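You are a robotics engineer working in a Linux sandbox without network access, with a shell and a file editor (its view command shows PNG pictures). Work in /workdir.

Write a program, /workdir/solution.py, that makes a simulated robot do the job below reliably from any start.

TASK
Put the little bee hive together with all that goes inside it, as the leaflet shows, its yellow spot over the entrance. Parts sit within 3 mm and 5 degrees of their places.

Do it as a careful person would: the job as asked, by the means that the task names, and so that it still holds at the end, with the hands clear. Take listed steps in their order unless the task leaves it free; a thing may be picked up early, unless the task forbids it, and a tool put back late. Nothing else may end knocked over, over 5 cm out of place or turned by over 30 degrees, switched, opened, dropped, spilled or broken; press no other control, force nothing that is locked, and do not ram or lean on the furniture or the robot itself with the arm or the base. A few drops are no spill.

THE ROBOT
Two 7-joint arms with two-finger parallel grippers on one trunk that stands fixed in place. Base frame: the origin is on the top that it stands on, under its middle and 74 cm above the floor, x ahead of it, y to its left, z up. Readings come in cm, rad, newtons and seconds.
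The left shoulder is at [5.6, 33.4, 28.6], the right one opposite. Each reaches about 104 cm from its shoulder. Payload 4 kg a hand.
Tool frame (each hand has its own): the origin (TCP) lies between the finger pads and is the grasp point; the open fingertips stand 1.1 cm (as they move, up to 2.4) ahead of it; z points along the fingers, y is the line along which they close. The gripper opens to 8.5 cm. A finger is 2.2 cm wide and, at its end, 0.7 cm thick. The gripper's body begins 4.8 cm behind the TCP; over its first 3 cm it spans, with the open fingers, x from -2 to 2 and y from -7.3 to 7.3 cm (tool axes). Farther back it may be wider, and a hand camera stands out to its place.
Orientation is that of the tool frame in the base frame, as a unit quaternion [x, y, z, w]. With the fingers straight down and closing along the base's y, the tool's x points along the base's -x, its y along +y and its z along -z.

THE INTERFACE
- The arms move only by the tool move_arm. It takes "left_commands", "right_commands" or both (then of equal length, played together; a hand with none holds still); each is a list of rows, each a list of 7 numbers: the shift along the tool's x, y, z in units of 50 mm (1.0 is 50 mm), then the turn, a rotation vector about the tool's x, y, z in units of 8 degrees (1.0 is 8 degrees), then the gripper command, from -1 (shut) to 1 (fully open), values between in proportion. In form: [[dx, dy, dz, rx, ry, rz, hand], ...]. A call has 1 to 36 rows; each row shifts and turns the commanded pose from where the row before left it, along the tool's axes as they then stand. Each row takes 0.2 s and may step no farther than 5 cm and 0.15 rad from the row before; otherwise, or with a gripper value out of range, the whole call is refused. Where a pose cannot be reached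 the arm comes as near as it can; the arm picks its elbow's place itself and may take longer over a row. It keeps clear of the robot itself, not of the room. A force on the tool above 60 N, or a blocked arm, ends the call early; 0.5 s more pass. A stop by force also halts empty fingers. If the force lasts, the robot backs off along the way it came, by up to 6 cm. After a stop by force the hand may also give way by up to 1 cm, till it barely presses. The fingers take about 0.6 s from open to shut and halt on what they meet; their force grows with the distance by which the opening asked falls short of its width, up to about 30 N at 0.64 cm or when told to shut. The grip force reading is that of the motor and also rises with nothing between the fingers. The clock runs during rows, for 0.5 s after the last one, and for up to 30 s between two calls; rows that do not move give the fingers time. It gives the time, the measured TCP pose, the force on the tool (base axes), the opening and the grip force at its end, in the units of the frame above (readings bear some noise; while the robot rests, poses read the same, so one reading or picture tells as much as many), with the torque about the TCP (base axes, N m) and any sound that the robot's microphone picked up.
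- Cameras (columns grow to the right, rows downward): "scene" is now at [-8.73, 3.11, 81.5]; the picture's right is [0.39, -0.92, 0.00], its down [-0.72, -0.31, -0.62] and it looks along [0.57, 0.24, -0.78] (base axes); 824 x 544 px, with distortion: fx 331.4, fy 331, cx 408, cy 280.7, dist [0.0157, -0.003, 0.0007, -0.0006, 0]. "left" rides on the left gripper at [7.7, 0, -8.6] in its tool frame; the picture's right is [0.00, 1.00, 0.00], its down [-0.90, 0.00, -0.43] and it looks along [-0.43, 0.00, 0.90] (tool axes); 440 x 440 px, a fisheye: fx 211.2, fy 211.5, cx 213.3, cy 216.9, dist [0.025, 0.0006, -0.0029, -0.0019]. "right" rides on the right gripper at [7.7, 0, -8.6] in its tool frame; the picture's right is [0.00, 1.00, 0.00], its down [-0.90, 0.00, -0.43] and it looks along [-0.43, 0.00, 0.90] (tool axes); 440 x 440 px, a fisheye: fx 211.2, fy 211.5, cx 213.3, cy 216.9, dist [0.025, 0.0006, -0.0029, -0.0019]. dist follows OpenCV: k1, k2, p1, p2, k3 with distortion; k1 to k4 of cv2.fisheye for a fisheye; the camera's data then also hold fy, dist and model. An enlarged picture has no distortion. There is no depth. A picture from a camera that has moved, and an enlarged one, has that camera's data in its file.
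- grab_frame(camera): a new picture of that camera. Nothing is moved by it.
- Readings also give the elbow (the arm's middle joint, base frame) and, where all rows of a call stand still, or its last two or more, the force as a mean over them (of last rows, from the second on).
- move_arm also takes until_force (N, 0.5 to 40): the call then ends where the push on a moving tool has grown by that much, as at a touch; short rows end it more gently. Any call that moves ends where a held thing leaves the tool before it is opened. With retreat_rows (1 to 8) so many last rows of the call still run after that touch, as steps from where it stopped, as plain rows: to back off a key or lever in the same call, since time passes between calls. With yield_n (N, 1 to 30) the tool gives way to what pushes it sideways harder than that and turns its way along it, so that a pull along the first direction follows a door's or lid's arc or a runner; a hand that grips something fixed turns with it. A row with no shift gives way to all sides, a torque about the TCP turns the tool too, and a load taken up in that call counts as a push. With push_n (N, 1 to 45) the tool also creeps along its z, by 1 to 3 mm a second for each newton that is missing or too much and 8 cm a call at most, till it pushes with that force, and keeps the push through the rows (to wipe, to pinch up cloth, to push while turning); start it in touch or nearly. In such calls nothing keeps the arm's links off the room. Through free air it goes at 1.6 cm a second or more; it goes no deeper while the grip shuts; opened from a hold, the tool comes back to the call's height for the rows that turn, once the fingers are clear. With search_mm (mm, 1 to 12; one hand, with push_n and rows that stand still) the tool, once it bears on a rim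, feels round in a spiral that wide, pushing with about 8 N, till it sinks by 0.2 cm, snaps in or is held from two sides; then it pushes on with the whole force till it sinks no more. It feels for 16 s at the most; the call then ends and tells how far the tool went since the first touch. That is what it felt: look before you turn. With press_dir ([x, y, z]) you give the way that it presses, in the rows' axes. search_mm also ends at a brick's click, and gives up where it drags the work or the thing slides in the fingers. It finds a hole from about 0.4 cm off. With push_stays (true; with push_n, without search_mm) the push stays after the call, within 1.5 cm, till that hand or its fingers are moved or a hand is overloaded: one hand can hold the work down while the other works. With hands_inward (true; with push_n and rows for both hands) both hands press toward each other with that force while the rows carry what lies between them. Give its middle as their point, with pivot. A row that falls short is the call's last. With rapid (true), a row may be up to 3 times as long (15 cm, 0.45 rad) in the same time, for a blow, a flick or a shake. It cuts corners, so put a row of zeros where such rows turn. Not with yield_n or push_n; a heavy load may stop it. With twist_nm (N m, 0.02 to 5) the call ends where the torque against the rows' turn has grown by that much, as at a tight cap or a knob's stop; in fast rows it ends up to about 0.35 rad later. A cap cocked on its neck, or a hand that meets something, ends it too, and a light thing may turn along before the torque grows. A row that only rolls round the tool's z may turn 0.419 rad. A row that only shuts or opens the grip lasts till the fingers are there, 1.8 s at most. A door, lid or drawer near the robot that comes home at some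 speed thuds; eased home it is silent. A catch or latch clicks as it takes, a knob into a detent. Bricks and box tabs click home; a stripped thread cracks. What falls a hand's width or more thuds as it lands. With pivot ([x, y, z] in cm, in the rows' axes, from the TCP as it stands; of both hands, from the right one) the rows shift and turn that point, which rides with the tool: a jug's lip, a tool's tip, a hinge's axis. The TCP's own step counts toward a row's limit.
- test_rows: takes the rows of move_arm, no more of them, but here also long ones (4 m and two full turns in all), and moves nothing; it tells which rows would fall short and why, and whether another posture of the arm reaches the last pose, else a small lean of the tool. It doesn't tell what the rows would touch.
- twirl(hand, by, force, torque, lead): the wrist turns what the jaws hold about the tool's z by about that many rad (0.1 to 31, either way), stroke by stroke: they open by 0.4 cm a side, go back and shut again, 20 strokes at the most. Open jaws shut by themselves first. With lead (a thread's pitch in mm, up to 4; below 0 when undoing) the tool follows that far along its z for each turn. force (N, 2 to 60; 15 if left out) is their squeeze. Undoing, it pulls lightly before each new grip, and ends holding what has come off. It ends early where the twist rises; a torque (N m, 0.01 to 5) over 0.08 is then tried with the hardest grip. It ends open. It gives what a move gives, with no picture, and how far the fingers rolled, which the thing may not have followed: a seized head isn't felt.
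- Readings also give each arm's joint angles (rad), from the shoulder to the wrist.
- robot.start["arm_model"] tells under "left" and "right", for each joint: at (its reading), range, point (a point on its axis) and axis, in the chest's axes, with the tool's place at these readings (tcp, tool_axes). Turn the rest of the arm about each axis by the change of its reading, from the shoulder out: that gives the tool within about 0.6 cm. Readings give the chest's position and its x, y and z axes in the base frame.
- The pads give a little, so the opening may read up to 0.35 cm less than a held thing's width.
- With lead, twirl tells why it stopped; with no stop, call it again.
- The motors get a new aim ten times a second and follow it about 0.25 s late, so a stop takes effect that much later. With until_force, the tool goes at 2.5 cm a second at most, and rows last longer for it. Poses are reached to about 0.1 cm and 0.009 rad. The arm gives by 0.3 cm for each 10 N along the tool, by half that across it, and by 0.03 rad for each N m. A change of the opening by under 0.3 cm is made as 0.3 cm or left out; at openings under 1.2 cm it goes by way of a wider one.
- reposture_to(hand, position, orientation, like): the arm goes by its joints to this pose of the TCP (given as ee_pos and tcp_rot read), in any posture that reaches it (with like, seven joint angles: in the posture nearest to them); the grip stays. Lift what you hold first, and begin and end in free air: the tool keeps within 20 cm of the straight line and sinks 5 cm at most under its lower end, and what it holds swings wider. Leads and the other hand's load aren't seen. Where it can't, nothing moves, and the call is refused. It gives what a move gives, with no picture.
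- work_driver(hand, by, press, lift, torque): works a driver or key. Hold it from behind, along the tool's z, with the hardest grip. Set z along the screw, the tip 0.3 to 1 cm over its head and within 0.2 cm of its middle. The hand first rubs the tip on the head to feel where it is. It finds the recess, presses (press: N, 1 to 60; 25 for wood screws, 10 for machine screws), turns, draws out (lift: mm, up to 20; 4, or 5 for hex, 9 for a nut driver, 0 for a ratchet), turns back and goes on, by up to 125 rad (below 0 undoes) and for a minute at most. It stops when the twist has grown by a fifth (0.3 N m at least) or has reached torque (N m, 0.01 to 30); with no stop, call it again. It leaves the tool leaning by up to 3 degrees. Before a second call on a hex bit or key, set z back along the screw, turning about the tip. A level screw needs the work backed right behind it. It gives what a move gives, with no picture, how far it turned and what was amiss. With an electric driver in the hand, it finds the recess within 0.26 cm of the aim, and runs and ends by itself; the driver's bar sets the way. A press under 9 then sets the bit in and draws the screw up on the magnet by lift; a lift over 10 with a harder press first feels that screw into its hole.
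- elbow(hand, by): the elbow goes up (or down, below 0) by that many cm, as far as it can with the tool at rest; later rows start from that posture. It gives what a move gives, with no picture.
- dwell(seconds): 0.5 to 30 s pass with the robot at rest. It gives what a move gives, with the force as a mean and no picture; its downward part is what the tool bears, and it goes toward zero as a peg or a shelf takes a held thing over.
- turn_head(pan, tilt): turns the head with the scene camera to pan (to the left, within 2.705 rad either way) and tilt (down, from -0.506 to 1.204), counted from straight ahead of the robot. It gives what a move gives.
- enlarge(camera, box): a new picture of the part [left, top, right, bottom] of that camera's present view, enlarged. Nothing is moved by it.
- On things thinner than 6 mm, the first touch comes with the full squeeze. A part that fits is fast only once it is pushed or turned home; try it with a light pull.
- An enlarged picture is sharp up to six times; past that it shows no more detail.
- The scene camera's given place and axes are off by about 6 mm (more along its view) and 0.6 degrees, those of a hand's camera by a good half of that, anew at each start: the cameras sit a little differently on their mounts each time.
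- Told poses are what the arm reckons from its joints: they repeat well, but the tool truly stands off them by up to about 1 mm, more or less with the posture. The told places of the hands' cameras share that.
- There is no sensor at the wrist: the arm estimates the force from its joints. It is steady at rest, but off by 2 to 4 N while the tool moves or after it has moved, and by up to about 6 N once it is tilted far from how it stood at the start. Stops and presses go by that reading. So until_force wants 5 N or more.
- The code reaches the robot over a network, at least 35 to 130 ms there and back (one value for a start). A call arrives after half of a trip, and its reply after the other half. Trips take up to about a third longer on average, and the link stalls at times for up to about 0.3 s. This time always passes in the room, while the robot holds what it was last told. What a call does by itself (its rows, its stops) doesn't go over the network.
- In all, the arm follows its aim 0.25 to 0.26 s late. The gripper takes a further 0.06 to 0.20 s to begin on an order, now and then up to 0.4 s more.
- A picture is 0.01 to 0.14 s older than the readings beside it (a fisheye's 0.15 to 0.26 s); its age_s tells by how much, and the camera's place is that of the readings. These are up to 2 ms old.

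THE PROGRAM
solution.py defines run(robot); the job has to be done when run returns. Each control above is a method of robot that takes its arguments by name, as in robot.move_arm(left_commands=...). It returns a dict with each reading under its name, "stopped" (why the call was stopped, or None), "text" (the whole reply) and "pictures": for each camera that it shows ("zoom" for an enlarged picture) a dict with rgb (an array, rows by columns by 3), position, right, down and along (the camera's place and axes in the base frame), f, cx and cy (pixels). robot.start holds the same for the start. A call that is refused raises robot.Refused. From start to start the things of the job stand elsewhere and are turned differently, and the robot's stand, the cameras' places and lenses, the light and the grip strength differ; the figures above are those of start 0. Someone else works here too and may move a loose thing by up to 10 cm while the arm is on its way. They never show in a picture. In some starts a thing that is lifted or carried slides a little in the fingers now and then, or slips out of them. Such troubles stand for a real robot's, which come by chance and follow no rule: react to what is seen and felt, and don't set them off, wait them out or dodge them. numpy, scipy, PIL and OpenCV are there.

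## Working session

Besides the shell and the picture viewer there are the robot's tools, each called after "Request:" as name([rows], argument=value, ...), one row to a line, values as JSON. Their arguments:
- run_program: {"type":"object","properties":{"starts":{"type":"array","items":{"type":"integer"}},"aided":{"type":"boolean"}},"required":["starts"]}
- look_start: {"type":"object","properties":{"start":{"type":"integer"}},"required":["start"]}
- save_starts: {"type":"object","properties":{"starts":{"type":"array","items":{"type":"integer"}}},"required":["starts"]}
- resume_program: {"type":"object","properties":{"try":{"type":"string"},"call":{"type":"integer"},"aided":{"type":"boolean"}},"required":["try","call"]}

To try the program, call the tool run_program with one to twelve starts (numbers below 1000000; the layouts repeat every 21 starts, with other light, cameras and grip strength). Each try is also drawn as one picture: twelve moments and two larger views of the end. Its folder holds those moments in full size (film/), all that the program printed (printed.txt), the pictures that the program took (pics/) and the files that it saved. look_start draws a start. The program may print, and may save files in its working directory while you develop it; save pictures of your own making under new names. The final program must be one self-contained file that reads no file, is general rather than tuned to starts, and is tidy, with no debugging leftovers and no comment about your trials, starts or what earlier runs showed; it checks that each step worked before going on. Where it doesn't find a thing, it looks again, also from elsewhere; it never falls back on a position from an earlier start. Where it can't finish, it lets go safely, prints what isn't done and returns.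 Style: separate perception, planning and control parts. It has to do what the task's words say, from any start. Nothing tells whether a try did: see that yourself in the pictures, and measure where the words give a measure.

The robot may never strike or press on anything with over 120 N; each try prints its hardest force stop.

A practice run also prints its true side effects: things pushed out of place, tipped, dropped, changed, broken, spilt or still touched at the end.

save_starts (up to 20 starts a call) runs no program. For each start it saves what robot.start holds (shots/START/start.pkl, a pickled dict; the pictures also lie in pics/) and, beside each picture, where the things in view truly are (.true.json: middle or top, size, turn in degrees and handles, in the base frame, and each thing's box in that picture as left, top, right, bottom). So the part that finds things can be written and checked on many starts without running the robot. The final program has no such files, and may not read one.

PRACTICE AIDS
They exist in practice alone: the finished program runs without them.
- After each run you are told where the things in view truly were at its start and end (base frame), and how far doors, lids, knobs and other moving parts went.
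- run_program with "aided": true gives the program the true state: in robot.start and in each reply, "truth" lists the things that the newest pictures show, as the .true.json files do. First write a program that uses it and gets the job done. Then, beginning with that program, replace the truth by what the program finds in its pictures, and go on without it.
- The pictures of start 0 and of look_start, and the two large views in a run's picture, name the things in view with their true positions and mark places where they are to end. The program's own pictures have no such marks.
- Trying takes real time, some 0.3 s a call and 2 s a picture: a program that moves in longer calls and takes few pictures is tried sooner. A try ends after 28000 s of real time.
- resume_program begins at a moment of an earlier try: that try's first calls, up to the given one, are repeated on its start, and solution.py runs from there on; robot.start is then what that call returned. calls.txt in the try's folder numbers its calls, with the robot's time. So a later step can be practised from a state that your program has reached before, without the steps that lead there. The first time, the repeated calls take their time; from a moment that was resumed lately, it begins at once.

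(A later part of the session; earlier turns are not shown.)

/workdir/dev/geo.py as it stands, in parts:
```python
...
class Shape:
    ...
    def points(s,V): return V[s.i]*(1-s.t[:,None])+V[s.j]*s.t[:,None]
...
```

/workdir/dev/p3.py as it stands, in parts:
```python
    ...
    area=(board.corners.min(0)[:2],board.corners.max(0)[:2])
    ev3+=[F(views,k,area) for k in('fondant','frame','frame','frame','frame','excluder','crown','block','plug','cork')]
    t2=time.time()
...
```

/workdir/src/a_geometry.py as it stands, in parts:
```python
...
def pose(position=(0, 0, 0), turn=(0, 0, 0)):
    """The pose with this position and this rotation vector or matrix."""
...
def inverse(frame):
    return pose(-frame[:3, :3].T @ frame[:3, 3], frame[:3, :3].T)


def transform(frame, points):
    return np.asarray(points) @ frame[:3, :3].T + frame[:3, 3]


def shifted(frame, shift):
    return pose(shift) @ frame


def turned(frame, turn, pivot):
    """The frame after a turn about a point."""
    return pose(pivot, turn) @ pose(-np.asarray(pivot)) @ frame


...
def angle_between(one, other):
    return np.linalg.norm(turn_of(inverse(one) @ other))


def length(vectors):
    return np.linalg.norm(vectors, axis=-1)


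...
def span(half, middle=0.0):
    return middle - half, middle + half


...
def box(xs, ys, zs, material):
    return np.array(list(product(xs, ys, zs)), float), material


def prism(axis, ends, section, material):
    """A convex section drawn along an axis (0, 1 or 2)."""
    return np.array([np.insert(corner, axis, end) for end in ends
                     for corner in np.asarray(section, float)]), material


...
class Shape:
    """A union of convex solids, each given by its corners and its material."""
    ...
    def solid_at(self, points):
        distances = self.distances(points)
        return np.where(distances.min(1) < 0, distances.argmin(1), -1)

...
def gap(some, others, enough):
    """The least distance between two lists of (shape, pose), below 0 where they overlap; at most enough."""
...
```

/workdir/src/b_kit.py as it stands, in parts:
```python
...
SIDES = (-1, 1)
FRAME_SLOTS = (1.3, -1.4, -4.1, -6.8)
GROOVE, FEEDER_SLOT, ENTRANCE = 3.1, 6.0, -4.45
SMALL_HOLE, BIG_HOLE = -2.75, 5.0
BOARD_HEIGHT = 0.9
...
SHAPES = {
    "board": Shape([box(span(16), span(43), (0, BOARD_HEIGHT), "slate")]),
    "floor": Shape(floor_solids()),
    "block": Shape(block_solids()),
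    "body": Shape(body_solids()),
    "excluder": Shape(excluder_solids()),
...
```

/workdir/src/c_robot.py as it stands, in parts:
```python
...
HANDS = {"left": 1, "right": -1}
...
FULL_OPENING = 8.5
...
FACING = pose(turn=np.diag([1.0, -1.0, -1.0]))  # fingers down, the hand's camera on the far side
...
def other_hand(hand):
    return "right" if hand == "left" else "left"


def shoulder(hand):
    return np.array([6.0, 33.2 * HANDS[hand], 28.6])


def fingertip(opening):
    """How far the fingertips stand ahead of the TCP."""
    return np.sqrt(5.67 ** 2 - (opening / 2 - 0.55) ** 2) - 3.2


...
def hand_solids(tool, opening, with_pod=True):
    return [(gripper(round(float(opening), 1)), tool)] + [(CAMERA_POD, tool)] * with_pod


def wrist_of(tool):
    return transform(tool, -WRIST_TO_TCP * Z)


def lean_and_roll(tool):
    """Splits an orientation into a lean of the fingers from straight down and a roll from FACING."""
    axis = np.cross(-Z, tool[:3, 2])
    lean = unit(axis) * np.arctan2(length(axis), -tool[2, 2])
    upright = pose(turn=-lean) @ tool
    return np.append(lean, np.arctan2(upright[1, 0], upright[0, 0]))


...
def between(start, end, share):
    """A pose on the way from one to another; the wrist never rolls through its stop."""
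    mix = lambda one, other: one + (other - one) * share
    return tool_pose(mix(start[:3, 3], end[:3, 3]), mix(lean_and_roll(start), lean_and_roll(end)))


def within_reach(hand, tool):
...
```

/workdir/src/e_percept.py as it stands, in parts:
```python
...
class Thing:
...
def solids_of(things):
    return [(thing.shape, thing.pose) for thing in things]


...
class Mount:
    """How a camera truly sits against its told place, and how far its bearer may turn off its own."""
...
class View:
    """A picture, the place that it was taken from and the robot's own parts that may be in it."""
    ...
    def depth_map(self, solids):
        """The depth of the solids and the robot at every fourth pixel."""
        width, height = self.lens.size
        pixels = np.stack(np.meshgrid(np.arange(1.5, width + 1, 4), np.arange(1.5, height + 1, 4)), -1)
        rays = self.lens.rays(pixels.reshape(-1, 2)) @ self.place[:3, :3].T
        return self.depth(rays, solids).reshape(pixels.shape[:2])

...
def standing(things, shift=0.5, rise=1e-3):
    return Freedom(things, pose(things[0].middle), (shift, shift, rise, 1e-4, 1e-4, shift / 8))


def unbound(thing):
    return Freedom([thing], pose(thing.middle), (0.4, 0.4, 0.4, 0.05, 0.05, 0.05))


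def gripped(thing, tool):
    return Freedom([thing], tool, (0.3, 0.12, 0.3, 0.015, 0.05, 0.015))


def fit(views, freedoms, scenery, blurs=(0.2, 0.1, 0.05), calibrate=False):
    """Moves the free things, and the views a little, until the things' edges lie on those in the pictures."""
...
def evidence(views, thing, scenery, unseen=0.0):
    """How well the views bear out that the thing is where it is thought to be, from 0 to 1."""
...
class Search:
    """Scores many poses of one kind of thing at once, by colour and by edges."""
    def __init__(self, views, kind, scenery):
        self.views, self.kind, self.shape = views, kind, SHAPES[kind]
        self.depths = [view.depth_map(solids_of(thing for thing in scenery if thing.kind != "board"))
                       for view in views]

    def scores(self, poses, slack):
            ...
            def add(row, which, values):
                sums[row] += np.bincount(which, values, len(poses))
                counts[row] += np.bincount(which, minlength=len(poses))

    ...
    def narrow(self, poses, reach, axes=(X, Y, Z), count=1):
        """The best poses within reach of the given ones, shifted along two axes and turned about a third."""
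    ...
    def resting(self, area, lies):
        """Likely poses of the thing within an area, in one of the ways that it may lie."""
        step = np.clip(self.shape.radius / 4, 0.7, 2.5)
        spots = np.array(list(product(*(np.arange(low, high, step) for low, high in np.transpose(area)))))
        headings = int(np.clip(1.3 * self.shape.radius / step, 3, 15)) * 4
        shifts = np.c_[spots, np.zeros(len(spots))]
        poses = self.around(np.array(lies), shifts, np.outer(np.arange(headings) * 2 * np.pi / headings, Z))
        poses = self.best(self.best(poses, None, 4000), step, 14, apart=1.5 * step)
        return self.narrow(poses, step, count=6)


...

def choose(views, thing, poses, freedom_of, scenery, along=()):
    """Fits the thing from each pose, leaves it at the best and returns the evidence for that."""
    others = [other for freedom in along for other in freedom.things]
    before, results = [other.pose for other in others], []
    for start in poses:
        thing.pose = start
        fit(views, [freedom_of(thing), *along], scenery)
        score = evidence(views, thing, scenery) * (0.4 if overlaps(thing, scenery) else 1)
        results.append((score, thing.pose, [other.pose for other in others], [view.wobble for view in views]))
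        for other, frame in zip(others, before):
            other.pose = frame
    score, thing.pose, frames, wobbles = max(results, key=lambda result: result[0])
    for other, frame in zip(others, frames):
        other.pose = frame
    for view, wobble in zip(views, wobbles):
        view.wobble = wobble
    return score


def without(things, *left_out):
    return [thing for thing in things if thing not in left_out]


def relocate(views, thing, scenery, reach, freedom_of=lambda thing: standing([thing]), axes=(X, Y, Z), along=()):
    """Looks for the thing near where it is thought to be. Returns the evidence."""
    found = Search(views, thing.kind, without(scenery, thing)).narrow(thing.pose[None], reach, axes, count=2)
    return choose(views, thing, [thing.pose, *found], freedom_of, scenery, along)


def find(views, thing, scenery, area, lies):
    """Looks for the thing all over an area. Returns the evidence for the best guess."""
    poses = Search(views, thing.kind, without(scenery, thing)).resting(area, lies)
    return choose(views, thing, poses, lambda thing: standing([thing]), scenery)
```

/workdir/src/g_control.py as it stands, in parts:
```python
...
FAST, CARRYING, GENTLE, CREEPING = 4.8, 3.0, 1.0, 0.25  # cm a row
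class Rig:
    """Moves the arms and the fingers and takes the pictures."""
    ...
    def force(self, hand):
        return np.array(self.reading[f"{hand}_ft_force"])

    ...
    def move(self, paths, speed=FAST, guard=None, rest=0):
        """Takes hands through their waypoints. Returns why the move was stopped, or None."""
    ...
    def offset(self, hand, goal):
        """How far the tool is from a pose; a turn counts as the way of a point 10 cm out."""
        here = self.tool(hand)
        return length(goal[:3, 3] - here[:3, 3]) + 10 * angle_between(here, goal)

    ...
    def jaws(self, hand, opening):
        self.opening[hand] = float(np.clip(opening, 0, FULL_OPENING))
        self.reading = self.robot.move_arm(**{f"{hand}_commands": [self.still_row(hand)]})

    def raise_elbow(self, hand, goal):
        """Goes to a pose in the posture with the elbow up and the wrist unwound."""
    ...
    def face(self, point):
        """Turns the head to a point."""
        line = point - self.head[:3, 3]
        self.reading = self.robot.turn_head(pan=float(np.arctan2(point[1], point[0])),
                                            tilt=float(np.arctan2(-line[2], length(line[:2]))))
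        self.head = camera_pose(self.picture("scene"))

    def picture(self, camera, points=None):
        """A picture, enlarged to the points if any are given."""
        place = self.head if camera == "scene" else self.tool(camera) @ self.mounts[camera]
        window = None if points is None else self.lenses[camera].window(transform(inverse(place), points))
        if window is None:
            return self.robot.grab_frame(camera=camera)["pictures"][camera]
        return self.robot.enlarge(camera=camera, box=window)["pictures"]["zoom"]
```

```bash
cd /workdir; python3 - <<'E'
s=open('src/e_percept.py').read()
s=s.replace('''        self.views, self.kind, self.shape = views, kind, SHAPES[kind]
        self.depths = [view.depth_map(solids_of(thing for thing in scenery if thing.kind != "board"))
                       for view in views]
''','''        self.views, self.kind, self.shape = views, kind, SHAPES[kind]
        self.solids = solids_of(thing for thing in scenery if thing.kind != "board")
        self.depths = [view.depth_map(self.solids) for view in views]
''')
s=s.replace('''        poses = self.best(self.best(poses, None, 4000), step, 14, apart=1.5 * step)
        return self.narrow(poses, step, count=6)
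''','''        poses = self.best(self.best(poses[self.vacant(poses)], None, 4000), step, 14, apart=1.5 * step)
        return self.narrow(poses, step, count=6)

    def vacant(self, poses):
        """Which poses do not put the thing's foot into another thing."""
        feet = poses[:, :3, :3] @ self.shape.middle + poses[:, :3, 3]
        feet[:, 2] = (poses[:, 2, :3] @ self.shape.corners.T).min(1) + poses[:, 2, 3] + 0.3
        spots, which = np.unique(feet.round(1), axis=0, return_inverse=True)
        free = np.ones(len(spots), bool)
        for shape, frame in self.solids if self.kind != "board" else ():
            free &= shape.solid_at(transform(inverse(frame), spots)) < 0
        return free[which.ravel()]
''')
s=s.replace('''def choose(views, thing, poses, freedom_of, scenery, along=()):''','''def choose(views, thing, poses, freedom_of, scenery, along=()):''')
s+='''

# ------------------------------------------------------------------------ the scene

SURE, DOUBTFUL = 0.45, 0.3  # evidence
LANDMARKS = ("body", "feeder", "floor", "roof")
KIT = ("body", "feeder", "floor", "roof", "board", "fondant", "frame", "frame", "frame", "frame",
       "excluder", "crown", "block", "plug", "cork")
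FOOT_HEIGHTS = {"board": 0.0, "plug": BOARD_HEIGHT + 0.2}


def upright(kind):
    return [pose(Z * FOOT_HEIGHTS.get(kind, BOARD_HEIGHT))]


def toppled(kind, height):
    """The ways in which a part may lie on something of this height."""
    turns = [pose(turn=turn * np.pi / 2) for turn in (0 * X, X, -X, Y, -Y, 2 * X)]
    return [shifted(turn, Z * (height - transform(turn, SHAPES[kind].corners)[:, 2].min())) for turn in turns]


def tilt_of(frame):
    return np.arccos(np.clip(frame[2, 2], -1, 1))


def bounds(points, margin=0.0):
    return points.min(0) - margin, points.max(0) + margin


def box_round(points, margin=0.0):
    return np.array(list(product(*np.transpose(bounds(points, margin)))))


class Scene:
    """Where the things are and how the cameras sit, as the pictures have shown."""

    def __init__(self):
        self.things, self.hive = [], []
        self.mounts = {"scene": Mount(0.0007), **{hand: Mount(0.002) for hand in HANDS}}

    def one(self, kind):
        return next((thing for thing in self.things if thing.kind == kind), None)

    @property
    def corners(self):
        return np.concatenate([thing.corners for thing in self.things])

    def missing(self, kinds):
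        known = [thing.kind for thing in self.things]
        return [kind for k, kind in enumerate(kinds) if kinds[:k + 1].count(kind) > known.count(kind)]

    def discover(self, views, kinds, area):
        """Looks for those of the kinds that are not yet known."""
        for kind in self.missing(kinds):
            thing, board = Thing(kind, np.eye(4)), self.one("board")
            within = bounds(board.corners[:, :2], 4) if board else area
            if find(views, thing, [*self.things, thing], within, upright(kind)) > SURE:
                self.things.append(thing)

    def calibrate(self, head, hands):
        """Sets the cameras' mounts right by the things that all of them see."""
        before = {thing: thing.middle for thing in self.things}
        self.things = [thing for thing in self.things if relocate(hands, thing, self.things, 4) > DOUBTFUL]
        if self.things:
            shift = np.median([thing.middle - before[thing] for thing in self.things], 0)
            head.mount.error = inverse(head.told) @ shifted(head.told @ head.mount.error, shift)
            self.refine([head, *hands], (0.4, 0.25, 0.12, 0.06))

    def refine(self, views, blurs=(0.12, 0.06, 0.04)):
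        fit(views, [standing([thing]) for thing in self.things], self.things, blurs, calibrate=True)

    def freedom(self, thing):
        resting = tilt_of(thing.pose) < 0.002 and thing.pose[2, 3] < BOARD_HEIGHT + 0.3
        return standing([thing]) if resting else unbound(thing)

    def confirm(self, views, thing, reach=1.5):
        """Measures a loose thing anew. False, and nothing changes, if it isn't near its place."""
        before = thing.pose
        if relocate(views, thing, self.things, reach, self.freedom) > SURE:
            return True
        thing.pose = before
        return False

    def trace(self, views, thing, lies, reach=14):
        """Looks for a thing all round its last place. False, and nothing changes, if it isn't there."""
        before = thing.pose
        if find(views, thing, self.things, bounds(thing.middle[None, :2], reach), lies) > SURE:
            return True
        thing.pose = before
        return False

    def trace_hive(self, views):
        """Follows the hive as a whole if it has been moved."""
        marker = self.one("body") if self.one("body") in self.hive else self.hive[0]
        probe = Thing(marker.kind, marker.pose)
        scenery = [*without(self.things, *self.hive), probe]
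        area = bounds(marker.middle[None, :2], 13)
        poses = Search(views, probe.kind, scenery[:-1]).resting(area, [pose(Z * marker.pose[2, 3])])
        places = [inverse(marker.pose) @ thing.pose for thing in self.hive]
        results = []
        for start in (marker.pose, *poses):
            for thing, place in zip(self.hive, places):
                thing.pose = start @ place
            fit(views, [standing(self.hive)], self.things)
            results.append((self.hive_evidence(views), marker.pose))
        score, best = max(results, key=lambda result: result[0])
        for thing, place in zip(self.hive, places):
            thing.pose = (best if score > SURE else probe.pose) @ place
        return score > SURE

    def hive_evidence(self, views):
        scores = [evidence(views, thing, self.things, None) for thing in self.hive if thing.shape.radius > 10]
        return np.mean([score for score in scores if score is not None] or [SURE])

    def refresh(self, views):
        """Follows whatever the views show to have left its place."""
        for thing in without(self.things, self.one("board"), *self.hive):
            if evidence(views, thing, self.things, unseen=1.0) < DOUBTFUL and tilt_of(thing.pose) < 0.002:
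                self.trace(views, thing, upright(thing.kind))
        if self.hive_evidence(views) < DOUBTFUL:
            self.trace_hive(views)

    def measure(self, views, thing, tool=None):
        """Measures a part, held by a tool or let go, together with the hive. False if either isn't seen."""
        fit(views, [standing(self.hive)], self.things)
        if self.hive_evidence(views) < SURE and not self.trace_hive(views):
            return False
        freedom_of = unbound if tool is None else lambda thing: gripped(thing, tool)
        axes = (X, Z, Y) if tool is None else tool[:3, [0, 2, 1]].T
        return relocate(views, thing, self.things, 1.5, freedom_of, axes, [standing(self.hive)]) > SURE
'''
s=s.replace('''    return choose(views, thing, poses, lambda thing: standing([thing]), scenery)
''','''    freedom_of = unbound if len(lies) > 1 else lambda thing: standing([thing])
    return choose(views, thing, poses, freedom_of, scenery)
''')
open('src/e_percept.py','w').write(s)
E
cat > src/f_planning.py <<'E'


# ======================================================================== planning

class Setback(Exception):
    """Something went wrong that another attempt may mend."""


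class Impasse(Exception):
    """The job cannot be taken further."""


@dataclass(frozen=True)
class Step:
    """A part, the part that bears it, its seat there and how far above the seat the two first meet."""
    kind: str
    base: str
    seat: tuple
    entry: float
    press: float = 0.0


STEPS = (
    Step("block", "floor", (4.55, ENTRANCE, 1.2), 1.4),
    Step("body", "floor", (-1.25, 0, 2.6), 0.95),
    Step("excluder", "body", (0, GROOVE, -1.4), 11.4),
    *(Step("frame", "body", (0, slot, 0.8), 9.2) for slot in FRAME_SLOTS),
    Step("feeder", "body", (0, FEEDER_SLOT, 3.4), 7.3),
    Step("fondant", "feeder", (0, 0, 0.35), 7.15),
    Step("crown", "body", (0, 0, 10), 0.9),
    Step("cork", "crown", (0, BIG_HOLE, 1.1), 0.7, press=14),
    Step("plug", "crown", (0, SMALL_HOLE, -0.7), 2.5, press=14),
    Step("roof", "crown", (0, 0, -0.8), 4.5),
)


@dataclass(frozen=True)
class Hold:
    """How a part may be gripped: points of its top with the line of closing, and depths; the best first."""
    spots: tuple
    width: float
    depths: tuple
    spins: int = 2  # how many ways round it fits
    release: float = 1.2  # how far the fingers open to let go
    soft: bool = False


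def walls(x, y, top):
    return ((-x, 0, top), X), ((x, 0, top), X), ((0, -y, top), Y), ((0, y, top), Y)


HOLDS = {
    "block": Hold((((0, 0, 1.4), X),), 1.2, (1.2, 0.9), release=0.8),
    "body": Hold(walls(5.8, 8.9, 10), 1.2, (3.2, 2.6), spins=1),
    "excluder": Hold((((0, 0, 12.1), Y),), 0.4, (2.4, 1.4)),
    "frame": Hold((((0, 0, 10.1), Y),), 1.4, (1.7, 1.1, 0.6), release=0.4),
    "feeder": Hold((((0, 0, 7.5), Y),), 4.2, (1.6, 0.8), release=0.6),
    "fondant": Hold((((0, 0, 6.8), Y),), 3.2, (1.9, 1.0), release=0.5, soft=True),
    "crown": Hold(walls(6.1, 9.2, 3.7), 0.6, (1.7, 1.3), spins=1),
    "cork": Hold((((0, 0, 2.1), Y), ((0, 0, 2.1), X)), 3.2, (1.15, 0.8), spins=8, release=0.8),
    "plug": Hold((((0, 0, 3.8), Y), ((0, 0, 3.8), X)), 2.2, (1.1, 0.8), spins=8, release=0.8),
    "roof": Hold((((0, 0, 7.2), X),), 1.76, (1.8, 1.3)),
}
ROUND = ("cork", "plug")
TILTS = np.radians([0, 8, -8, 15, -15, 23, -23, 32, -32, 45, -45])
HOVER, LIFT, APPROACH = 2.5, 4.0, 2.5  # fingertips over a part; a part off its place; a part over its entry

# The table, and the room on the robot's side of the board in which the leaflet stands; in the board's frame.
KEEP_OUT = Shape([box(span(45), span(70), (-3, 0), "table"),
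                  prism(1, span(45), [(-15.5, 0), (-32, 27.5), (-45, 27.5), (-45, 0)], "leaflet")])


def grip_pose(spot, axis, tilt, depth, width):
    """The tool in a part's frame, tilted about the line of closing, with its lowest corner at this depth."""
    tool = pose(turn=axis * tilt) @ pose(turn=np.c_[np.cross(axis, -Z), axis, -Z])
    beyond_middle = (depth / 2 - 1.1 * abs(np.sin(tilt))) / np.cos(tilt)
    return shifted(tool, spot - Z * depth / 2 + tool[:3, 2] * (beyond_middle - fingertip(width)))


def miss_of(thing, seat):
    """How a part stands off a pose: the shift of its middle, its tilt and its turn."""
    local = inverse(seat) @ thing.pose
    turn = 0.0 if thing.kind in ROUND else np.arctan2(local[1, 0], local[0, 0])
    period = 2 * np.pi / HOLDS[thing.kind].spins
    return (transform(local, thing.shape.middle) - thing.shape.middle, tilt_of(local),
            abs((turn + period / 2) % period - period / 2))


def seated(thing, seat):
    shift, tilt, turn = miss_of(thing, seat)
    return length(shift[:2]) < 0.26 and abs(shift[2]) < 0.2 and max(tilt, turn) < 0.065


@dataclass
class Plan:
    """How one hand takes a part to its seat."""
    step: Step
    thing: Thing
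    base: Thing
    hand: str
    grip: np.ndarray  # the tool in the part's frame
    depth: float
    spin: float
    opening: float = FULL_OPENING

    @property
    def hold(self):
        return HOLDS[self.step.kind]

    @property
    def grasp(self):
        return self.thing.pose @ self.grip

    @property
    def hover(self):
        way = self.thing.pose[:3, 2] if tilt_of(self.thing.pose) < 0.6 else -self.grasp[:3, 2]
        return shifted(self.grasp, way * (self.depth + HOVER))

    def seat(self, height=0.0):
        return shifted(self.base.pose @ pose(self.step.seat, Z * self.spin), Z * height)

    def tool(self, height=0.0):
        return self.seat(height) @ self.grip

    def load(self, tool):
        return [*hand_solids(tool, self.hold.width), (self.thing.shape, tool @ inverse(self.grip))]


def strain(hand, tool):
    """How awkward a pose is for the arm."""
    stretch = length(wrist_of(tool) - shoulder(hand))
    return max(stretch - 63, 0) / 4 + 0.1 * lean_and_roll(tool)[3] ** 2


class Planner:
    """Chooses grips, ways and places to look from."""

    def __init__(self, scene):
        self.scene = scene

    def obstacles(self, *left_out):
        board = self.scene.one("board").pose
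        board = board if board[0, 0] > 0 else board @ pose(turn=Z * np.pi)
        return [*solids_of(without(self.scene.things, *left_out)), (KEEP_OUT, board)]

    def next_part(self, step):
        """Of the loose parts for a step, the one nearest to the hive."""
        loose = [thing for thing in without(self.scene.things, *self.scene.hive) if thing.kind == step.kind]
        return min(loose, key=lambda thing: length(thing.middle - self.scene.hive[0].middle))

    def candidates(self, step, thing):
        """Every plan within reach, with its cost."""
        hold, base = HOLDS[step.kind], self.scene.one(step.base)
        for hand, (rank, (spot, axis)), way, tilt, (shallow, depth) in product(
                HANDS, enumerate(hold.spots), SIDES, TILTS, enumerate(hold.depths)):
            grip = grip_pose(spot, way * axis, tilt, depth, hold.width)
            for spin in np.arange(hold.spins) * 2 * np.pi / hold.spins:
                plan = Plan(step, thing, base, hand, grip, depth, spin)
                tools = (plan.grasp, shifted(plan.grasp, Z * (LIFT + 2)), plan.tool(), plan.tool(step.entry + 2 * APPROACH))
                if not all(within_reach(hand, tool) for tool in tools[:2]):
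                    break
                if all(within_reach(hand, tool) for tool in tools[2:]):
                    yield (sum(strain(hand, tool) for tool in tools) / 2 + 2.5 * abs(tilt) + 1.5 * rank + 3 * shallow
                           + 0.5 * angle_between(tools[0], tools[2])), plan

    def plan(self, step, thing, busy_hand):
        """The best plan that leaves the hand room at both ends."""
        if thing.kind in ROUND:
            thing.pose = turned(thing.pose, -thing.pose[:3, 2] * self.idle_turn(thing), thing.middle)
        around = self.obstacles(thing)
        ranked = sorted(self.candidates(step, thing), key=lambda each: each[0] - 0.4 * (each[1].hand == busy_hand))
        for _, plan in ranked[:150]:
            width = plan.hold.width
            if gap(hand_solids(plan.grasp, width), around, 0.1) < 0.05 or self.drop(plan) is None:
                continue
            for room in (2.0, 1.2, 0.7, 0.35):
                path = [between(plan.grasp, plan.hover, share) for share in (0, 0.3, 0.6, 1)]
                if all(gap(hand_solids(tool, width + room), around, room / 8) >= room / 8 for tool in path):
                    plan.opening = width + room
                    return plan
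        raise Impasse(f"no hand can take the {thing.kind} as it lies")

    @staticmethod
    def idle_turn(thing):
        """By how much a round part's frame is turned about its axis from the one with a level y axis."""
        if tilt_of(thing.pose) < 0.3:
            return np.arctan2(thing.pose[1, 0], thing.pose[0, 0])
        return np.arctan2(thing.pose[2, 1], -thing.pose[2, 0])

    def drop(self, plan):
        """How far above its seat a part has to be let go for the fingers to stay clear, or None."""
        around, hold = self.obstacles(plan.thing), plan.hold
        for height in np.arange(0, plan.depth + 1.2, 0.1):
            if all(gap(hand_solids(plan.tool(height), opening), around, 0.2) > 0.06
                   for opening in (hold.width + hold.release, hold.width)):
                return height
        return None

    def route(self, hand, start, end, load, obstacles, room, rise=0.0):
        """Waypoints straight up, across and straight down: the lowest way that leaves room."""
        raised = lambda tool, height: shifted(tool, Z * max(height - tool[2, 3], 0))
        first = start[2, 3] + rise
        for margin, height in product((room, room / 2, room / 5), min(first, end[2, 3]) + np.arange(0, 26, 1.5)):
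            up, over = raised(start, max(height, first)), raised(end, height)
            count = 3 + int(length(over[:3, 3] - up[:3, 3]) / 2.5 + 5 * angle_between(up, over))
            way = [between(up, over, share) for share in np.linspace(0, 1, count)]
            if all(within_reach(hand, tool) for tool in way[height <= start[2, 3]:]) \
                    and all(gap(load(tool), obstacles, margin + 0.1) >= margin for tool in way[1:]):
                return [up, over, end]
        raise Setback("no way for the hand")

    def post(self, hand):
        """Where an idle hand watches the hive from."""
        side, middle = HANDS[hand], self.scene.hive[0].middle
        return pose((middle[0] - 6, middle[1] + 28.5 * side, 34), -0.26 * Y) @ pose(turn=-0.96 * side * X) @ FACING


def station(point, roll, height=22.0):
    """A pose from which a hand's camera looks down on a point."""
    return pose((point[0] - (1 if roll else 5), point[1], height), -0.21 * Y) @ pose(turn=roll * Z) @ FACING
E
cat > src/h_job.py <<'E'


# ======================================================================== the job

WORK_AREA = np.array([(39, -40, 0), (83, 64, 8)], float)  # the part of the table that both arms serve
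ATTEMPTS = 8
GUARD = 8.0  # N
GATE = 0.8  # a part over its entry, for the last look before it goes in
NUDGES = ((0, 0), (0, 0), (0.07, 0), (-0.07, 0), (0, 0.07), (0, -0.07))


class Job:
    def __init__(self, robot):
        self.rig, self.scene = Rig(robot), Scene()
        self.planner = Planner(self.scene)
        self.hand = "left"  # the one at work
        self.held = None  # the plan of the part in its fingers
        self.home = None  # where that part was taken from

    # -------------------------------------------------------------------- looking

    def look(self, camera, points=None):
        rig = self.rig
        solids = [solid for hand in HANDS for solid in hand_solids(rig.tool(hand), rig.width(hand), hand != camera)]
        limbs = np.concatenate([np.linspace(rig.reading[f"{hand}_elbow"], joint, 10) for hand in HANDS
                                for joint in (shoulder(hand), wrist_of(rig.tool(hand)))])
        return View(rig.picture(camera, points), self.scene.mounts[camera], solids, limbs)

    def look_at_seat(self, plan):
        """Views of a part and its seat from the hand at work, the idle hand and the head."""
        near = np.concatenate([plan.thing.corners, transform(plan.seat(plan.step.entry), plan.thing.shape.corners)])
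        wide = np.concatenate([near, plan.base.corners])
        return [self.look(self.hand, box_round(near, 2)),
                self.look(other_hand(self.hand), box_round(wide, 0.5)), self.look("scene", box_round(wide, 0.5))]

    def clear_view(self):
        """Brings both arms up and aside, elbows high, and turns the head to the table."""
        rig = self.rig
        rig.move({hand: [shifted(rig.tool(hand), Z * (36 - rig.tool(hand)[2, 3])),
                         pose((48, 36 * side, 36), rig.tool(hand)[:3, :3])] for hand, side in HANDS.items()})
        for hand, side in HANDS.items():
            rig.raise_elbow(hand, pose((52, 42 * side, 34), -0.26 * Y) @ FACING)
        rig.face(WORK_AREA.mean(0))

    def survey(self):
        """Finds the whole kit: the large parts with the head, then all of it from above."""
        rig, scene = self.rig, self.scene
        area, views = WORK_AREA[:, :2], []
        for aside, height in ((21, 22), (13, 27), (29, 25)):
            head = self.look("scene", box_round(WORK_AREA))
            scene.discover([head], LANDMARKS, area)
            middle = np.mean(bounds(scene.corners) if len(scene.things) > 2 else WORK_AREA, 0)
            hands = []
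            for roll in (0, 1.4, -1.4) if aside > 20 else (0, 1.4):
                rig.move({hand: [station(middle + Y * aside * side, roll * side, height)]
                          for hand, side in HANDS.items()}, rest=3)
                hands += [self.look(hand) for hand in HANDS]
            scene.discover(hands, LANDMARKS, area)
            scene.calibrate(head, hands)
            views = [*views[:7], head, *hands]
            scene.discover(views, KIT, area)
            if not scene.missing(KIT):
                scene.refine(views)
                scene.hive = [scene.one("floor")]
                return
        raise Impasse("not found: " + ", ".join(scene.missing(KIT)))

    def search(self, thing):
        """Finds a part that is not where it should be, looking from more and more places."""
        scene = self.scene
        top = scene.corners[:, 2].max()
        views = []
        for roll, back in ((0, 0), (1.2, 3), (-1.2, 3), (0, 10)):
            spots = (station(thing.middle - X * way, roll, top + 11) for way in back + np.arange(0, 20, 3))
            spot = next((spot for spot in spots if within_reach(self.hand, spot)), None)
            if spot is None:
                continue
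            self.travel(self.hand, spot, FULL_OPENING)
            region = box_round(np.array([thing.middle * (1, 1, 0), thing.middle]), 14)
            views = [*views[-3:], self.look(self.hand), self.look(other_hand(self.hand)), self.look("scene", region)]
            if scene.confirm(views, thing) or scene.trace(views, thing, upright(thing.kind)) \
                    or scene.trace(views, thing, toppled(thing.kind, BOARD_HEIGHT), 20):
                return
        raise Impasse(f"the {thing.kind} is nowhere to be seen")

    # -------------------------------------------------------------------- moving

    def check(self, stopped):
        if self.held and self.rig.width(self.hand) < 0.5 * self.held.hold.width:
            self.held = None
            raise Setback("the part slipped out")
        if stopped:
            raise Setback(stopped)

    def travel(self, hand, goal, opening):
        """Takes an empty hand to a pose, over everything in between."""
        rig, other = self.rig, other_hand(hand)
        if rig.offset(hand, goal) < 1 and abs(rig.opening[hand] - opening) < 0.3:
            return
        obstacles = self.planner.obstacles() + hand_solids(rig.tool(other), rig.width(other))
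        way = self.planner.route(hand, rig.tool(hand), goal, lambda tool: hand_solids(tool, opening), obstacles, 4.0)
        rig.opening[hand] = opening
        self.check(rig.move({hand: way}, rest=3))

    def carry(self, goal, rise):
        rig, plan, other = self.rig, self.held, other_hand(self.hand)
        obstacles = self.planner.obstacles(plan.thing) + hand_solids(rig.tool(other), rig.width(other))
        way = self.planner.route(self.hand, rig.tool(self.hand), goal, plan.load, obstacles, 2.4, rise)
        self.go(way, CARRYING)

    def go(self, waypoints, speed):
        stopped = self.rig.move({self.hand: waypoints}, speed, rest=2)
        self.follow()
        self.check(stopped)

    def follow(self):
        """Notes where the held part has got to."""
        if self.held:
            self.held.thing.pose = self.rig.tool(self.hand) @ inverse(self.held.grip)

    def feel_towards(self, goal, speed, guard=GUARD):
        """Moves until the hand or its load meets something. True if it got to the goal."""
        rig = self.rig
        before = rig.force(self.hand)
        for _ in range(4):
            stopped = rig.move({self.hand: [goal]}, speed, guard)
            self.follow()
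            self.check(None)
            if not stopped or length(rig.force(self.hand) - before) > 0.7 * guard:
                break
        return not stopped

    def settle(self, goal, point=None):
        stopped = self.rig.settle(self.hand, goal, point)
        self.follow()
        self.check(stopped)

    def withdraw(self, height):
        """Draws the open hand straight up, gently at first."""
        tool = self.rig.tool(self.hand)
        self.go([shifted(tool, Z * min(height, 2))], GENTLE)
        self.go([shifted(tool, Z * height)], CARRYING)

    # -------------------------------------------------------------------- taking

    def pick(self, plan):
        """Takes a part. False if it turned out to stand elsewhere and needs a new plan."""
        rig, scene, thing = self.rig, self.scene, plan.thing
        self.travel(other_hand(plan.hand), self.planner.post(other_hand(plan.hand)), FULL_OPENING)
        self.hand, planned = plan.hand, plan.grasp
        self.travel(self.hand, plan.hover, plan.opening)
        views = [self.look(self.hand, box_round(thing.corners, 3)), self.look("scene", box_round(scene.corners))]
        if tilt_of(thing.pose) > 0.002:
            views.append(self.look(other_hand(self.hand), box_round(thing.corners, 5)))
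        if not scene.confirm(views, thing):
            raise Setback("the part is not where it was")
        scene.refresh(views)
        if length(plan.grasp[:3, 3] - planned[:3, 3]) > 1 or angle_between(plan.grasp, planned) > 0.15:
            return False
        self.go([plan.hover], GENTLE)
        if not self.feel_towards(plan.grasp, GENTLE / 2):
            raise Setback("the fingers met something")
        self.settle(plan.grasp)
        if not scene.confirm([self.look(self.hand, box_round(thing.corners, 2))], thing) \
                or rig.offset(self.hand, plan.grasp) > 0.8:
            raise Setback("the part is not between the fingers")
        self.squeeze(plan.hold)
        self.held, self.home = plan, thing.pose
        return True

    def squeeze(self, hold):
        rig = self.rig
        for opening in np.arange(hold.width + 0.27, hold.width - 0.7, -0.31) if hold.soft else (0,):
            rig.jaws(self.hand, opening)
            if rig.width(self.hand) < hold.width and rig.reading[f"{self.hand}_grasp_force"] > 4.5:
                break
        if not -0.38 < rig.width(self.hand) - hold.width < 0.3:
            raise Setback("the fingers did not close on the part")

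    def let_go(self):
        plan, self.held = self.held, None
        self.rig.jaws(self.hand, max(plan.hold.width + plan.hold.release, 1.6))
        self.withdraw(plan.depth + HOVER + 1)

    # -------------------------------------------------------------------- fitting

    def measure(self, plan):
        """Sees how the part sits in the fingers and where the hive stands."""
        tool = self.rig.tool(self.hand)
        if not self.scene.measure(self.look_at_seat(plan), plan.thing, tool):
            self.follow()
            raise Setback("the held part or the hive cannot be made out")
        plan.grip = inverse(plan.thing.pose) @ tool

    def align(self, plan, height, level, nudge=(0, 0)):
        """Brings the part's middle line, at a level above its foot, right over the seat. False if it can't."""
        goal = lambda: shifted(plan.tool(height), (*nudge, 0))
        point = lambda: transform(goal() @ inverse(plan.grip), Z * level)
        for _ in range(4):
            if not self.feel_towards(goal(), GENTLE / 2):
                return False
            self.settle(goal(), point())
            self.measure(plan)
            if length(plan.thing.corners - transform(plan.seat(height), plan.thing.shape.corners)).max() < 0.3:
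                self.settle(goal(), point())
                return True
        return False

    def lower(self, plan, nudge):
        """Lets the part down from the gate. True if it may be let go where it then is."""
        step, drop = plan.step, self.planner.drop(plan)
        if drop is None:
            return False
        goal = lambda height: shifted(plan.tool(height), (*nudge, 0))
        legs = [(step.entry - 0.5, CREEPING), (drop + 0.6, GENTLE / 2)] if step.entry > drop + 2 else []
        if all(self.feel_towards(goal(height), speed) for height, speed in legs):
            if drop > 0:
                return self.align(plan, drop, plan.thing.shape.high[2])
            before = self.rig.force(self.hand)
            self.feel_towards(goal(-0.1 - 0.04 * step.press), CREEPING, max(step.press, GUARD))
            push = (self.rig.force(self.hand) - before)[2]
            if push > 5:
                self.go([shifted(self.rig.tool(self.hand), Z * 0.03 * (push - 2))], CREEPING)
        self.measure(plan)
        return seated(plan.thing, plan.seat())

    def put(self, plan):
        """Carries the held part to the hive and lets it into its seat."""
        step = plan.step
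        self.go([shifted(self.rig.tool(self.hand), Z * 2)], GENTLE)
        self.carry(plan.tool(step.entry + APPROACH), LIFT - 2)
        self.measure(plan)
        for nudge in NUDGES:
            if self.align(plan, step.entry + GATE, 0, nudge) and self.lower(plan, nudge):
                return self.let_go()
            height = plan.thing.pose[2, 3] - plan.seat()[2, 3]
            self.go([shifted(self.rig.tool(self.hand), Z * max(step.entry + GATE + 0.5 - height, 0.5))], GENTLE)
        raise Setback("the part does not go in")

    def inspect(self, plan):
        """Sees whether the part that was let go sits right; if so it counts as part of the hive."""
        thing = plan.thing
        thing.pose = plan.seat()
        if not self.scene.measure(self.look_at_seat(plan), thing):
            raise Setback("the part is not at its seat")
        if not seated(thing, plan.seat()):
            return False
        local = inverse(plan.seat()) @ thing.pose
        shift = transform(local, thing.shape.middle) * (1, 1, 0)
        thing.pose = plan.seat() @ pose(shift, Z * np.arctan2(local[1, 0], local[0, 0]))
        self.scene.hive.append(thing)
        return True

    def put_back(self):
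        """Sets the held part down where it was taken from."""
        plan = self.held
        tool = self.rig.tool(self.hand)
        inside = plan.seat(plan.step.entry + GATE)[2, 3] - plan.thing.pose[2, 3]
        if length((plan.thing.pose - plan.seat())[:2, 3]) < 2 and inside > 0:
            self.go([shifted(tool, Z * inside)], GENTLE)
        self.carry(shifted(self.home @ plan.grip, Z * LIFT), 1)
        self.feel_towards(shifted(self.home @ plan.grip, -Z * 0.5), GENTLE / 2)
        self.let_go()

    def free_hand(self):
        """After a setback: leaves the hand at work empty, open and above things."""
        try:
            if self.held:
                return self.put_back()
        except Setback:
            if self.held:
                raise Impasse("the held part cannot be set down") from None
        self.rig.jaws(self.hand, max(self.rig.opening[self.hand], self.rig.width(self.hand) + 1, 2.4))
        self.withdraw(5)

    def build_in(self, step):
        thing = self.planner.next_part(step)
        for _ in range(ATTEMPTS):
            try:
                plan = self.planner.plan(step, thing, self.hand)
                if self.pick(plan):
                    self.put(plan)
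                    if self.inspect(plan):
                        return
            except Setback:
                self.free_hand()
                self.search(thing)
        raise Impasse(f"the {step.kind} could not be brought to its seat")

    def stand_back(self):
        """Leaves both hands empty and clear of the hive."""
        if self.held:
            self.feel_towards(shifted(self.rig.tool(self.hand), -Z * self.held.thing.corners[:, 2].min()), GENTLE)
            self.let_go()
        for hand in HANDS if self.scene.hive else ():
            self.travel(hand, self.planner.post(hand), FULL_OPENING)


def run(robot):
    job, left = Job(robot), list(STEPS)
    try:
        job.clear_view()
        job.survey()
        while left:
            job.build_in(left[0])
            left.pop(0)
    except (Impasse, Setback, robot.Refused) as reason:
        print(f"Stopped: {reason}. Not in place: {', '.join(step.kind for step in left)}.")
    try:
        job.stand_back()
    except (Setback, robot.Refused) as reason:
        print(f"The hands could not go back to their posts: {reason}.")
    if not left:
        print("The hive is together.")
E
cat > dev/plan1.py <<'E'
import sys,time,glob
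exec(''.join(open(f).read() for f in sorted(glob.glob('/workdir/src/*.py'))))
np.set_printoptions(precision=2,suppress=True,linewidth=170)
OFF=[('board',0,0,0),('body',-8.5,-27,.9),('floor',-4.75,0,.9),('roof',-8,29,.9),('crown',9,32,.9),('feeder',9,16,.9),('fondant',10,-12.5,.9),('excluder',8.5,-19,.9)]+[('frame',8.5,y,.9) for y in(-24,-29,-34,-39)]+[('block',11.5,-4.5,.9),('plug',11.5,4,1.1),('cork',11.5,9.2,.9)]
if __name__=='__main__':
  for O in((63,13,0),(58,13,0),(58,18,0)):
    sc=Scene();sc.things=[Thing(k,pose(np.add(O,(x,y,z)))) for k,x,y,z in OFF];sc.hive=[sc.one('floor')];P=Planner(sc);hand='left'
    cur={h:P.post(h) for h in HANDS};print(O)
    for st in STEPS:
        t0=time.time();th=P.next_part(st);p=P.plan(st,th,hand);t1=time.time()
        if p.hand!=hand: P.route(hand,cur[hand],P.post(hand),lambda t:hand_solids(t,8.5),P.obstacles(),4);cur[hand]=P.post(hand)
        hand=p.hand;oth=hand_solids(cur[other_hand(hand)],8.5)
        w1=P.route(hand,cur[hand],p.hover,lambda t:hand_solids(t,p.opening),P.obstacles()+oth,4)
        w2=P.route(hand,shifted(p.grasp,2*Z),p.tool(st.entry+APPROACH),p.load,P.obstacles(th)+oth,2.4,2)
        print(' %-8s %-5s'%(st.kind,hand),'lean',np.degrees(lean_and_roll(p.grasp))[[0,1,3]].round(),'->',np.degrees(lean_and_roll(p.tool()))[[0,1,3]].round(),'at',p.grip[:3,3].round(1),'d',p.depth,'open %.2f drop %.1f'%(p.opening,P.drop(p)),'z',[round(w[2,3]) for w in w1],[round(w[2,3]) for w in w2],'wr %.0f'%max(length(wrist_of(w)-shoulder(hand)) for w in w1+w2),'t %.1f %.1f'%(t1-t0,time.time()-t1))
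        th.pose=p.seat();sc.hive.append(th);cur[hand]=p.tool(p.depth+3.5)
E
OMP_NUM_THREADS=1 python3 dev/plan1.py
```

```text
(63, 13, 0)Traceback (most recent call last):
  File "/workdir/dev/plan1.py", line 13, in <module>
    w1=P.route(hand,cur[hand],p.hover,lambda t:hand_solids(t,p.opening),P.obstacles()+oth,4)
  File "<string>", line 1196, in route
TypeError: slice indices must be integers or None or have an __index__ method
```

```bash
cd /workdir; sed -i 's/for tool in way\[height <= start\[2, 3\]:\])/for tool in way[int(height <= start[2, 3]):])/' src/f_planning.py; OMP_NUM_THREADS=1 python3 dev/plan1.py
```

```text
(63, 13, 0)
 block    left  lean [-15.  -0. -90.] -> [-15.  -0. -90.] at [0.  0.6 2.9] d 1.2 open 3.20 drop 0.0 z [34, 10, 7] [9, 9, 9] wr 71 t 0.2 0.1Traceback (most recent call last):
  File "/workdir/dev/plan1.py", line 13, in <module>
    w1=P.route(hand,cur[hand],p.hover,lambda t:hand_solids(t,p.opening),P.obstacles()+oth,4)
  File "<string>", line 1199, in route
Setback: no way for the hand
```

```bash
cd /workdir; cat > /tmp/d.py <<'E'
import sys;sys.path.insert(0,'/workdir/dev')
from plan1 import *
O=(63,13,0)
sc=Scene();sc.things=[Thing(k,pose(np.add(O,(x,y,z)))) for k,x,y,z in OFF];sc.hive=[sc.one('floor')];P=Planner(sc)
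p=P.plan(STEPS[1],sc.one('body'),'left');print(p.hand,p.grasp,p.opening)
for s in np.linspace(0,1,12):
    t=between(P.post(p.hand),p.hover,s);print(t[:3,3],within_reach(p.hand,t),gap(hand_solids(t,p.opening),P.obstacles(),4))
E
python3 /tmp/d.py
```

```text
left [[  0.    -1.     0.    48.7 ]
 [ -0.99   0.    -0.14 -13.86]
 [  0.14   0.    -0.99  10.3 ]
 [  0.     0.     0.     1.  ]] 3.2
[52.25 41.5  34.  ] True 4
[51.93 36.47 32.36] True 4
[51.6  31.43 30.73] True 4
[51.28 26.4  29.09] True 4
[50.96 21.37 27.45] True 4
[50.64 16.34 25.82] True 4
[50.31 11.3  24.18] True 4
[49.99  6.27 22.54] True 4
[49.67  1.24 20.91] True 4
[49.35 -3.79 19.27] True 4
[49.02 -8.83 17.64] True 3.5451136
[ 48.7  -13.86  16.  ] True 2.3140936
```

```bash
cd /workdir; python3 - <<'E'
s=open('src/f_planning.py').read()
s=s.replace('''        hold, base = HOLDS[step.kind], self.scene.one(step.base)
        for hand,''','''        hold, base = HOLDS[step.kind], self.scene.one(step.base)
        aside = thing.middle[1] - self.scene.hive[0].middle[1]
        for hand,''')
s=s.replace('''                           + 0.5 * angle_between(tools[0], tools[2])), plan''','''                           + 0.5 * angle_between(tools[0], tools[2]) + max(-aside * HANDS[hand] - 8, 0) / 3), plan''')
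open('src/f_planning.py','w').write(s)
E
OMP_NUM_THREADS=1 python3 dev/plan1.py
```

```text
(63, 13, 0)
 block    left  lean [-15.  -0. -90.] -> [-15.  -0. -90.] at [0.  0.6 2.9] d 1.2 open 3.20 drop 0.0 z [34, 10, 7] [9, 9, 9] wr 71 t 0.2 0.1
 body     right lean [  8.  -0. -90.] -> [  8.  -0. -90.] at [-5.8 -0.1  9.4] d 3.2 open 3.20 drop 0.0 z [34, 19, 16] [17, 17, 16] wr 65 t 0.2 0.2
 excluder right lean [  0. -32.   0.] -> [  0. -32.   0.] at [-0.9  0.  12.4] d 2.4 open 2.40 drop 0.0 z [23, 23, 18] [29, 29, 28] wr 66 t 0.1 0.1
 frame    right lean [  0. -32.   0.] -> [  0. -32.   0.] at [-1.1  0.  11.1] d 1.7 open 3.40 drop 1.6 z [24, 24, 16] [28, 28, 27] wr 64 t 0.1 0.1
 frame    right lean [  0. -23.   0.] -> [  0. -23.   0.] at [-0.8  0.  11.1] d 1.7 open 3.40 drop 1.1 z [24, 24, 16] [28, 28, 27] wr 65 t 0.1 0.2
 frame    right lean [  0. -23.   0.] -> [  0. -23.   0.] at [-0.8  0.  11.1] d 1.7 open 3.40 drop 1.1 z [22, 22, 16] [28, 28, 27] wr 63 t 0.0 0.2
 frame    right lean [  0. -15.   0.] -> [  0. -15.   0.] at [-0.5  0.  11.1] d 1.7 open 3.40 drop 1.1 z [24, 24, 16] [28, 28, 27] wr 65 t 0.0 0.2
 feeder   left  lean [ 0. -8.  0.] -> [ 0. -8.  0.] at [-0.2  0.   8.3] d 1.6 open 6.20 drop 1.5 z [34, 16, 13] [25, 25, 25] wr 67 t 0.1 0.1
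 fondant  right lean [  0. -32.   0.] -> [  0. -32.   0.] at [-1.   0.   7.5] d 1.9 open 5.20 drop 2.4 z [34, 16, 13] [24, 24, 24] wr 66 t 0.1 0.2
 crown    left  lean [  0.  -0. -90.] -> [  0.  -0. -90.] at [-6.1  0.   4.5] d 1.7 open 2.60 drop 0.0 z [34, 13, 10] [21, 21, 21] wr 66 t 0.1 0.2
 cork     left  lean [  0. -15.   0.] -> [  0. -15.   0.] at [-0.5  0.   3.5] d 1.15 open 4.40 drop 0.0 z [25, 25, 8] [23, 23, 21] wr 66 t 0.2 0.1
 plug     left  lean [  0. -15.   0.] -> [  0. -15.   0.] at [-0.6  0.   5.3] d 1.1 open 4.20 drop 0.0 z [25, 25, 10] [25, 25, 23] wr 68 t 0.2 0.1
 roof     left  lean [  0.  -0. -90.] -> [  0.  -0. -90.] at [0.  0.  7.9] d 1.8 open 3.76 drop 0.0 z [25, 25, 13] [28, 28, 28] wr 63 t 0.1 0.2
(58, 13, 0)
 block    left  lean [ -8.  -0. -90.] -> [ -8.  -0. -90.] at [0.  0.3 2.8] d 1.2 open 3.20 drop 0.0 z [34, 10, 7] [9, 9, 9] wr 68 t 0.1 0.1
 body     right lean [  0.  -0. -90.] -> [  0.  -0. -90.] at [-5.8  0.   9.3] d 3.2 open 3.20 drop 0.0 z [34, 17, 16] [17, 17, 16] wr 64 t 0.1 0.1
 excluder right lean [  0. -32.   0.] -> [  0. -32.   0.] at [-0.9  0.  12.4] d 2.4 open 2.40 drop 0.0 z [23, 23, 18] [29, 29, 28] wr 66 t 0.0 0.1
 frame    right lean [  0. -23.   0.] -> [  0. -23.   0.] at [-0.8  0.  11.1] d 1.7 open 3.40 drop 1.6 z [24, 24, 16] [28, 28, 27] wr 64 t 0.1 0.1
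 frame    right lean [  0. -23.   0.] -> [  0. -23.   0.] at [-0.8  0.  11.1] d 1.7 open 3.40 drop 1.1 z [22, 22, 16] [28, 28, 27] wr 62 t 0.1 0.2
 frame    right lean [  0. -15.   0.] -> [  0. -15.   0.] at [-0.5  0.  11.1] d 1.7 open 3.40 drop 1.1 z [24, 24, 16] [28, 28, 27] wr 64 t 0.1 0.2
 frame    right lean [ 0. -8.  0.] -> [ 0. -8.  0.] at [-0.2  0.  11. ] d 1.7 open 3.40 drop 1.1 z [22, 22, 16] [28, 28, 27] wr 65 t 0.1 0.2
 feeder   left  lean [ 0. -0.  0.] -> [ 0. -0.  0.] at [0.  0.  8.2] d 1.6 open 6.20 drop 1.5 z [34, 15, 13] [25, 25, 25] wr 67 t 0.0 0.1
 fondant  right lean [  0. -32.   0.] -> [  0. -32.   0.] at [-1.   0.   7.5] d 1.9 open 5.20 drop 2.4 z [34, 16, 13] [24, 24, 24] wr 63 t 0.1 0.2
 crown    left  lean [  0.  -0. -90.] -> [  0.  -0. -90.] at [-6.1  0.   4.5] d 1.7 open 2.60 drop 0.0 z [34, 13, 10] [21, 21, 21] wr 61 t 0.1 0.2
 cork     left  lean [ 0. -8.  0.] -> [ 0. -8.  0.] at [-0.3  0.   3.5] d 1.15 open 4.40 drop 0.0 z [25, 25, 8] [23, 23, 21] wr 66 t 0.3 0.2
 plug     left  lean [ 0. -8.  0.] -> [ 0. -8.  0.] at [-0.3  0.   5.3] d 1.1 open 4.20 drop 0.0 z [25, 25, 10] [25, 25, 23] wr 67 t 0.2 0.1
 roof     left  lean [  0.  -0. -90.] -> [  0.  -0. -90.] at [0.  0.  7.9] d 1.8 open 3.76 drop 0.0 z [25, 25, 13] [28, 28, 28] wr 59 t 0.1 0.2
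(58, 18, 0)
 block    left  lean [  0.  -0. -90.] -> [  0.  -0. -90.] at [0.  0.  2.7] d 1.2 open 3.20 drop 0.0 z [34, 10, 7] [9, 9, 9] wr 68 t 0.1 0.1
 body     right lean [ 15.  -0. -90.] -> [ 15.  -0. -90.] at [-5.8 -0.3  9.5] d 3.2 open 3.20 drop 0.0 z [34, 19, 16] [17, 17, 16] wr 62 t 0.1 0.1
 excluder right lean [  0. -32.   0.] -> [  0. -32.   0.] at [-0.9  0.  12.4] d 2.4 open 2.40 drop 0.0 z [23, 23, 18] [29, 29, 28] wr 67 t 0.0 0.1
 frame    right lean [  0. -32.   0.] -> [  0. -32.   0.] at [-1.1  0.  11.1] d 1.7 open 3.40 drop 1.6 z [24, 24, 16] [28, 28, 27] wr 65 t 0.1 0.1
 frame    right lean [  0. -32.   0.] -> [  0. -32.   0.] at [-1.1  0.  11.1] d 1.7 open 3.40 drop 1.1 z [24, 24, 16] [28, 28, 27] wr 63 t 0.1 0.2
 frame    right lean [  0. -23.   0.] -> [  0. -23.   0.] at [-0.8  0.  11.1] d 1.7 open 3.40 drop 1.1 z [24, 24, 16] [28, 28, 27] wr 64 t 0.1 0.2
 frame    right lean [  0. -23.   0.] -> [  0. -23.   0.] at [-0.8  0.  11.1] d 1.7 open 3.40 drop 1.1 z [24, 24, 16] [28, 28, 27] wr 62 t 0.1 0.2
 feeder   left  lean [ 0. -0.  0.] -> [ 0. -0.  0.] at [0.  0.  8.2] d 1.6 open 6.20 drop 1.5 z [34, 15, 13] [25, 25, 25] wr 67 t 0.0 0.1
 fondant  left  lean [  0. -15.   0.] -> [  0. -15.   0.] at [-0.4  0.   7.5] d 1.9 open 5.20 drop 2.4 z [22, 22, 13] [24, 24, 24] wr 66 t 0.1 0.1
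 crown    left  lean [  0.  -0. -90.] -> [  0.  -0. -90.] at [-6.1  0.   4.5] d 1.7 open 2.60 drop 0.0 z [23, 23, 10] [21, 21, 21] wr 63 t 0.1 0.2
 cork     left  lean [ 0. -8.  0.] -> [ 0. -8.  0.] at [-0.3  0.   3.5] d 1.15 open 4.40 drop 0.0 z [25, 25, 8] [23, 23, 21] wr 65 t 0.2 0.2
 plug     left  lean [ 0. -8.  0.] -> [ 0. -8.  0.] at [-0.3  0.   5.3] d 1.1 open 4.20 drop 0.0 z [25, 25, 10] [25, 25, 23] wr 66 t 0.2 0.1
 roof     left  lean [  0.  -0. -90.] -> [  0.  -0. -90.] at [0.  0.  7.9] d 1.8 open 3.76 drop 0.0 z [25, 25, 13] [28, 28, 28] wr 57 t 0.1 0.2
```

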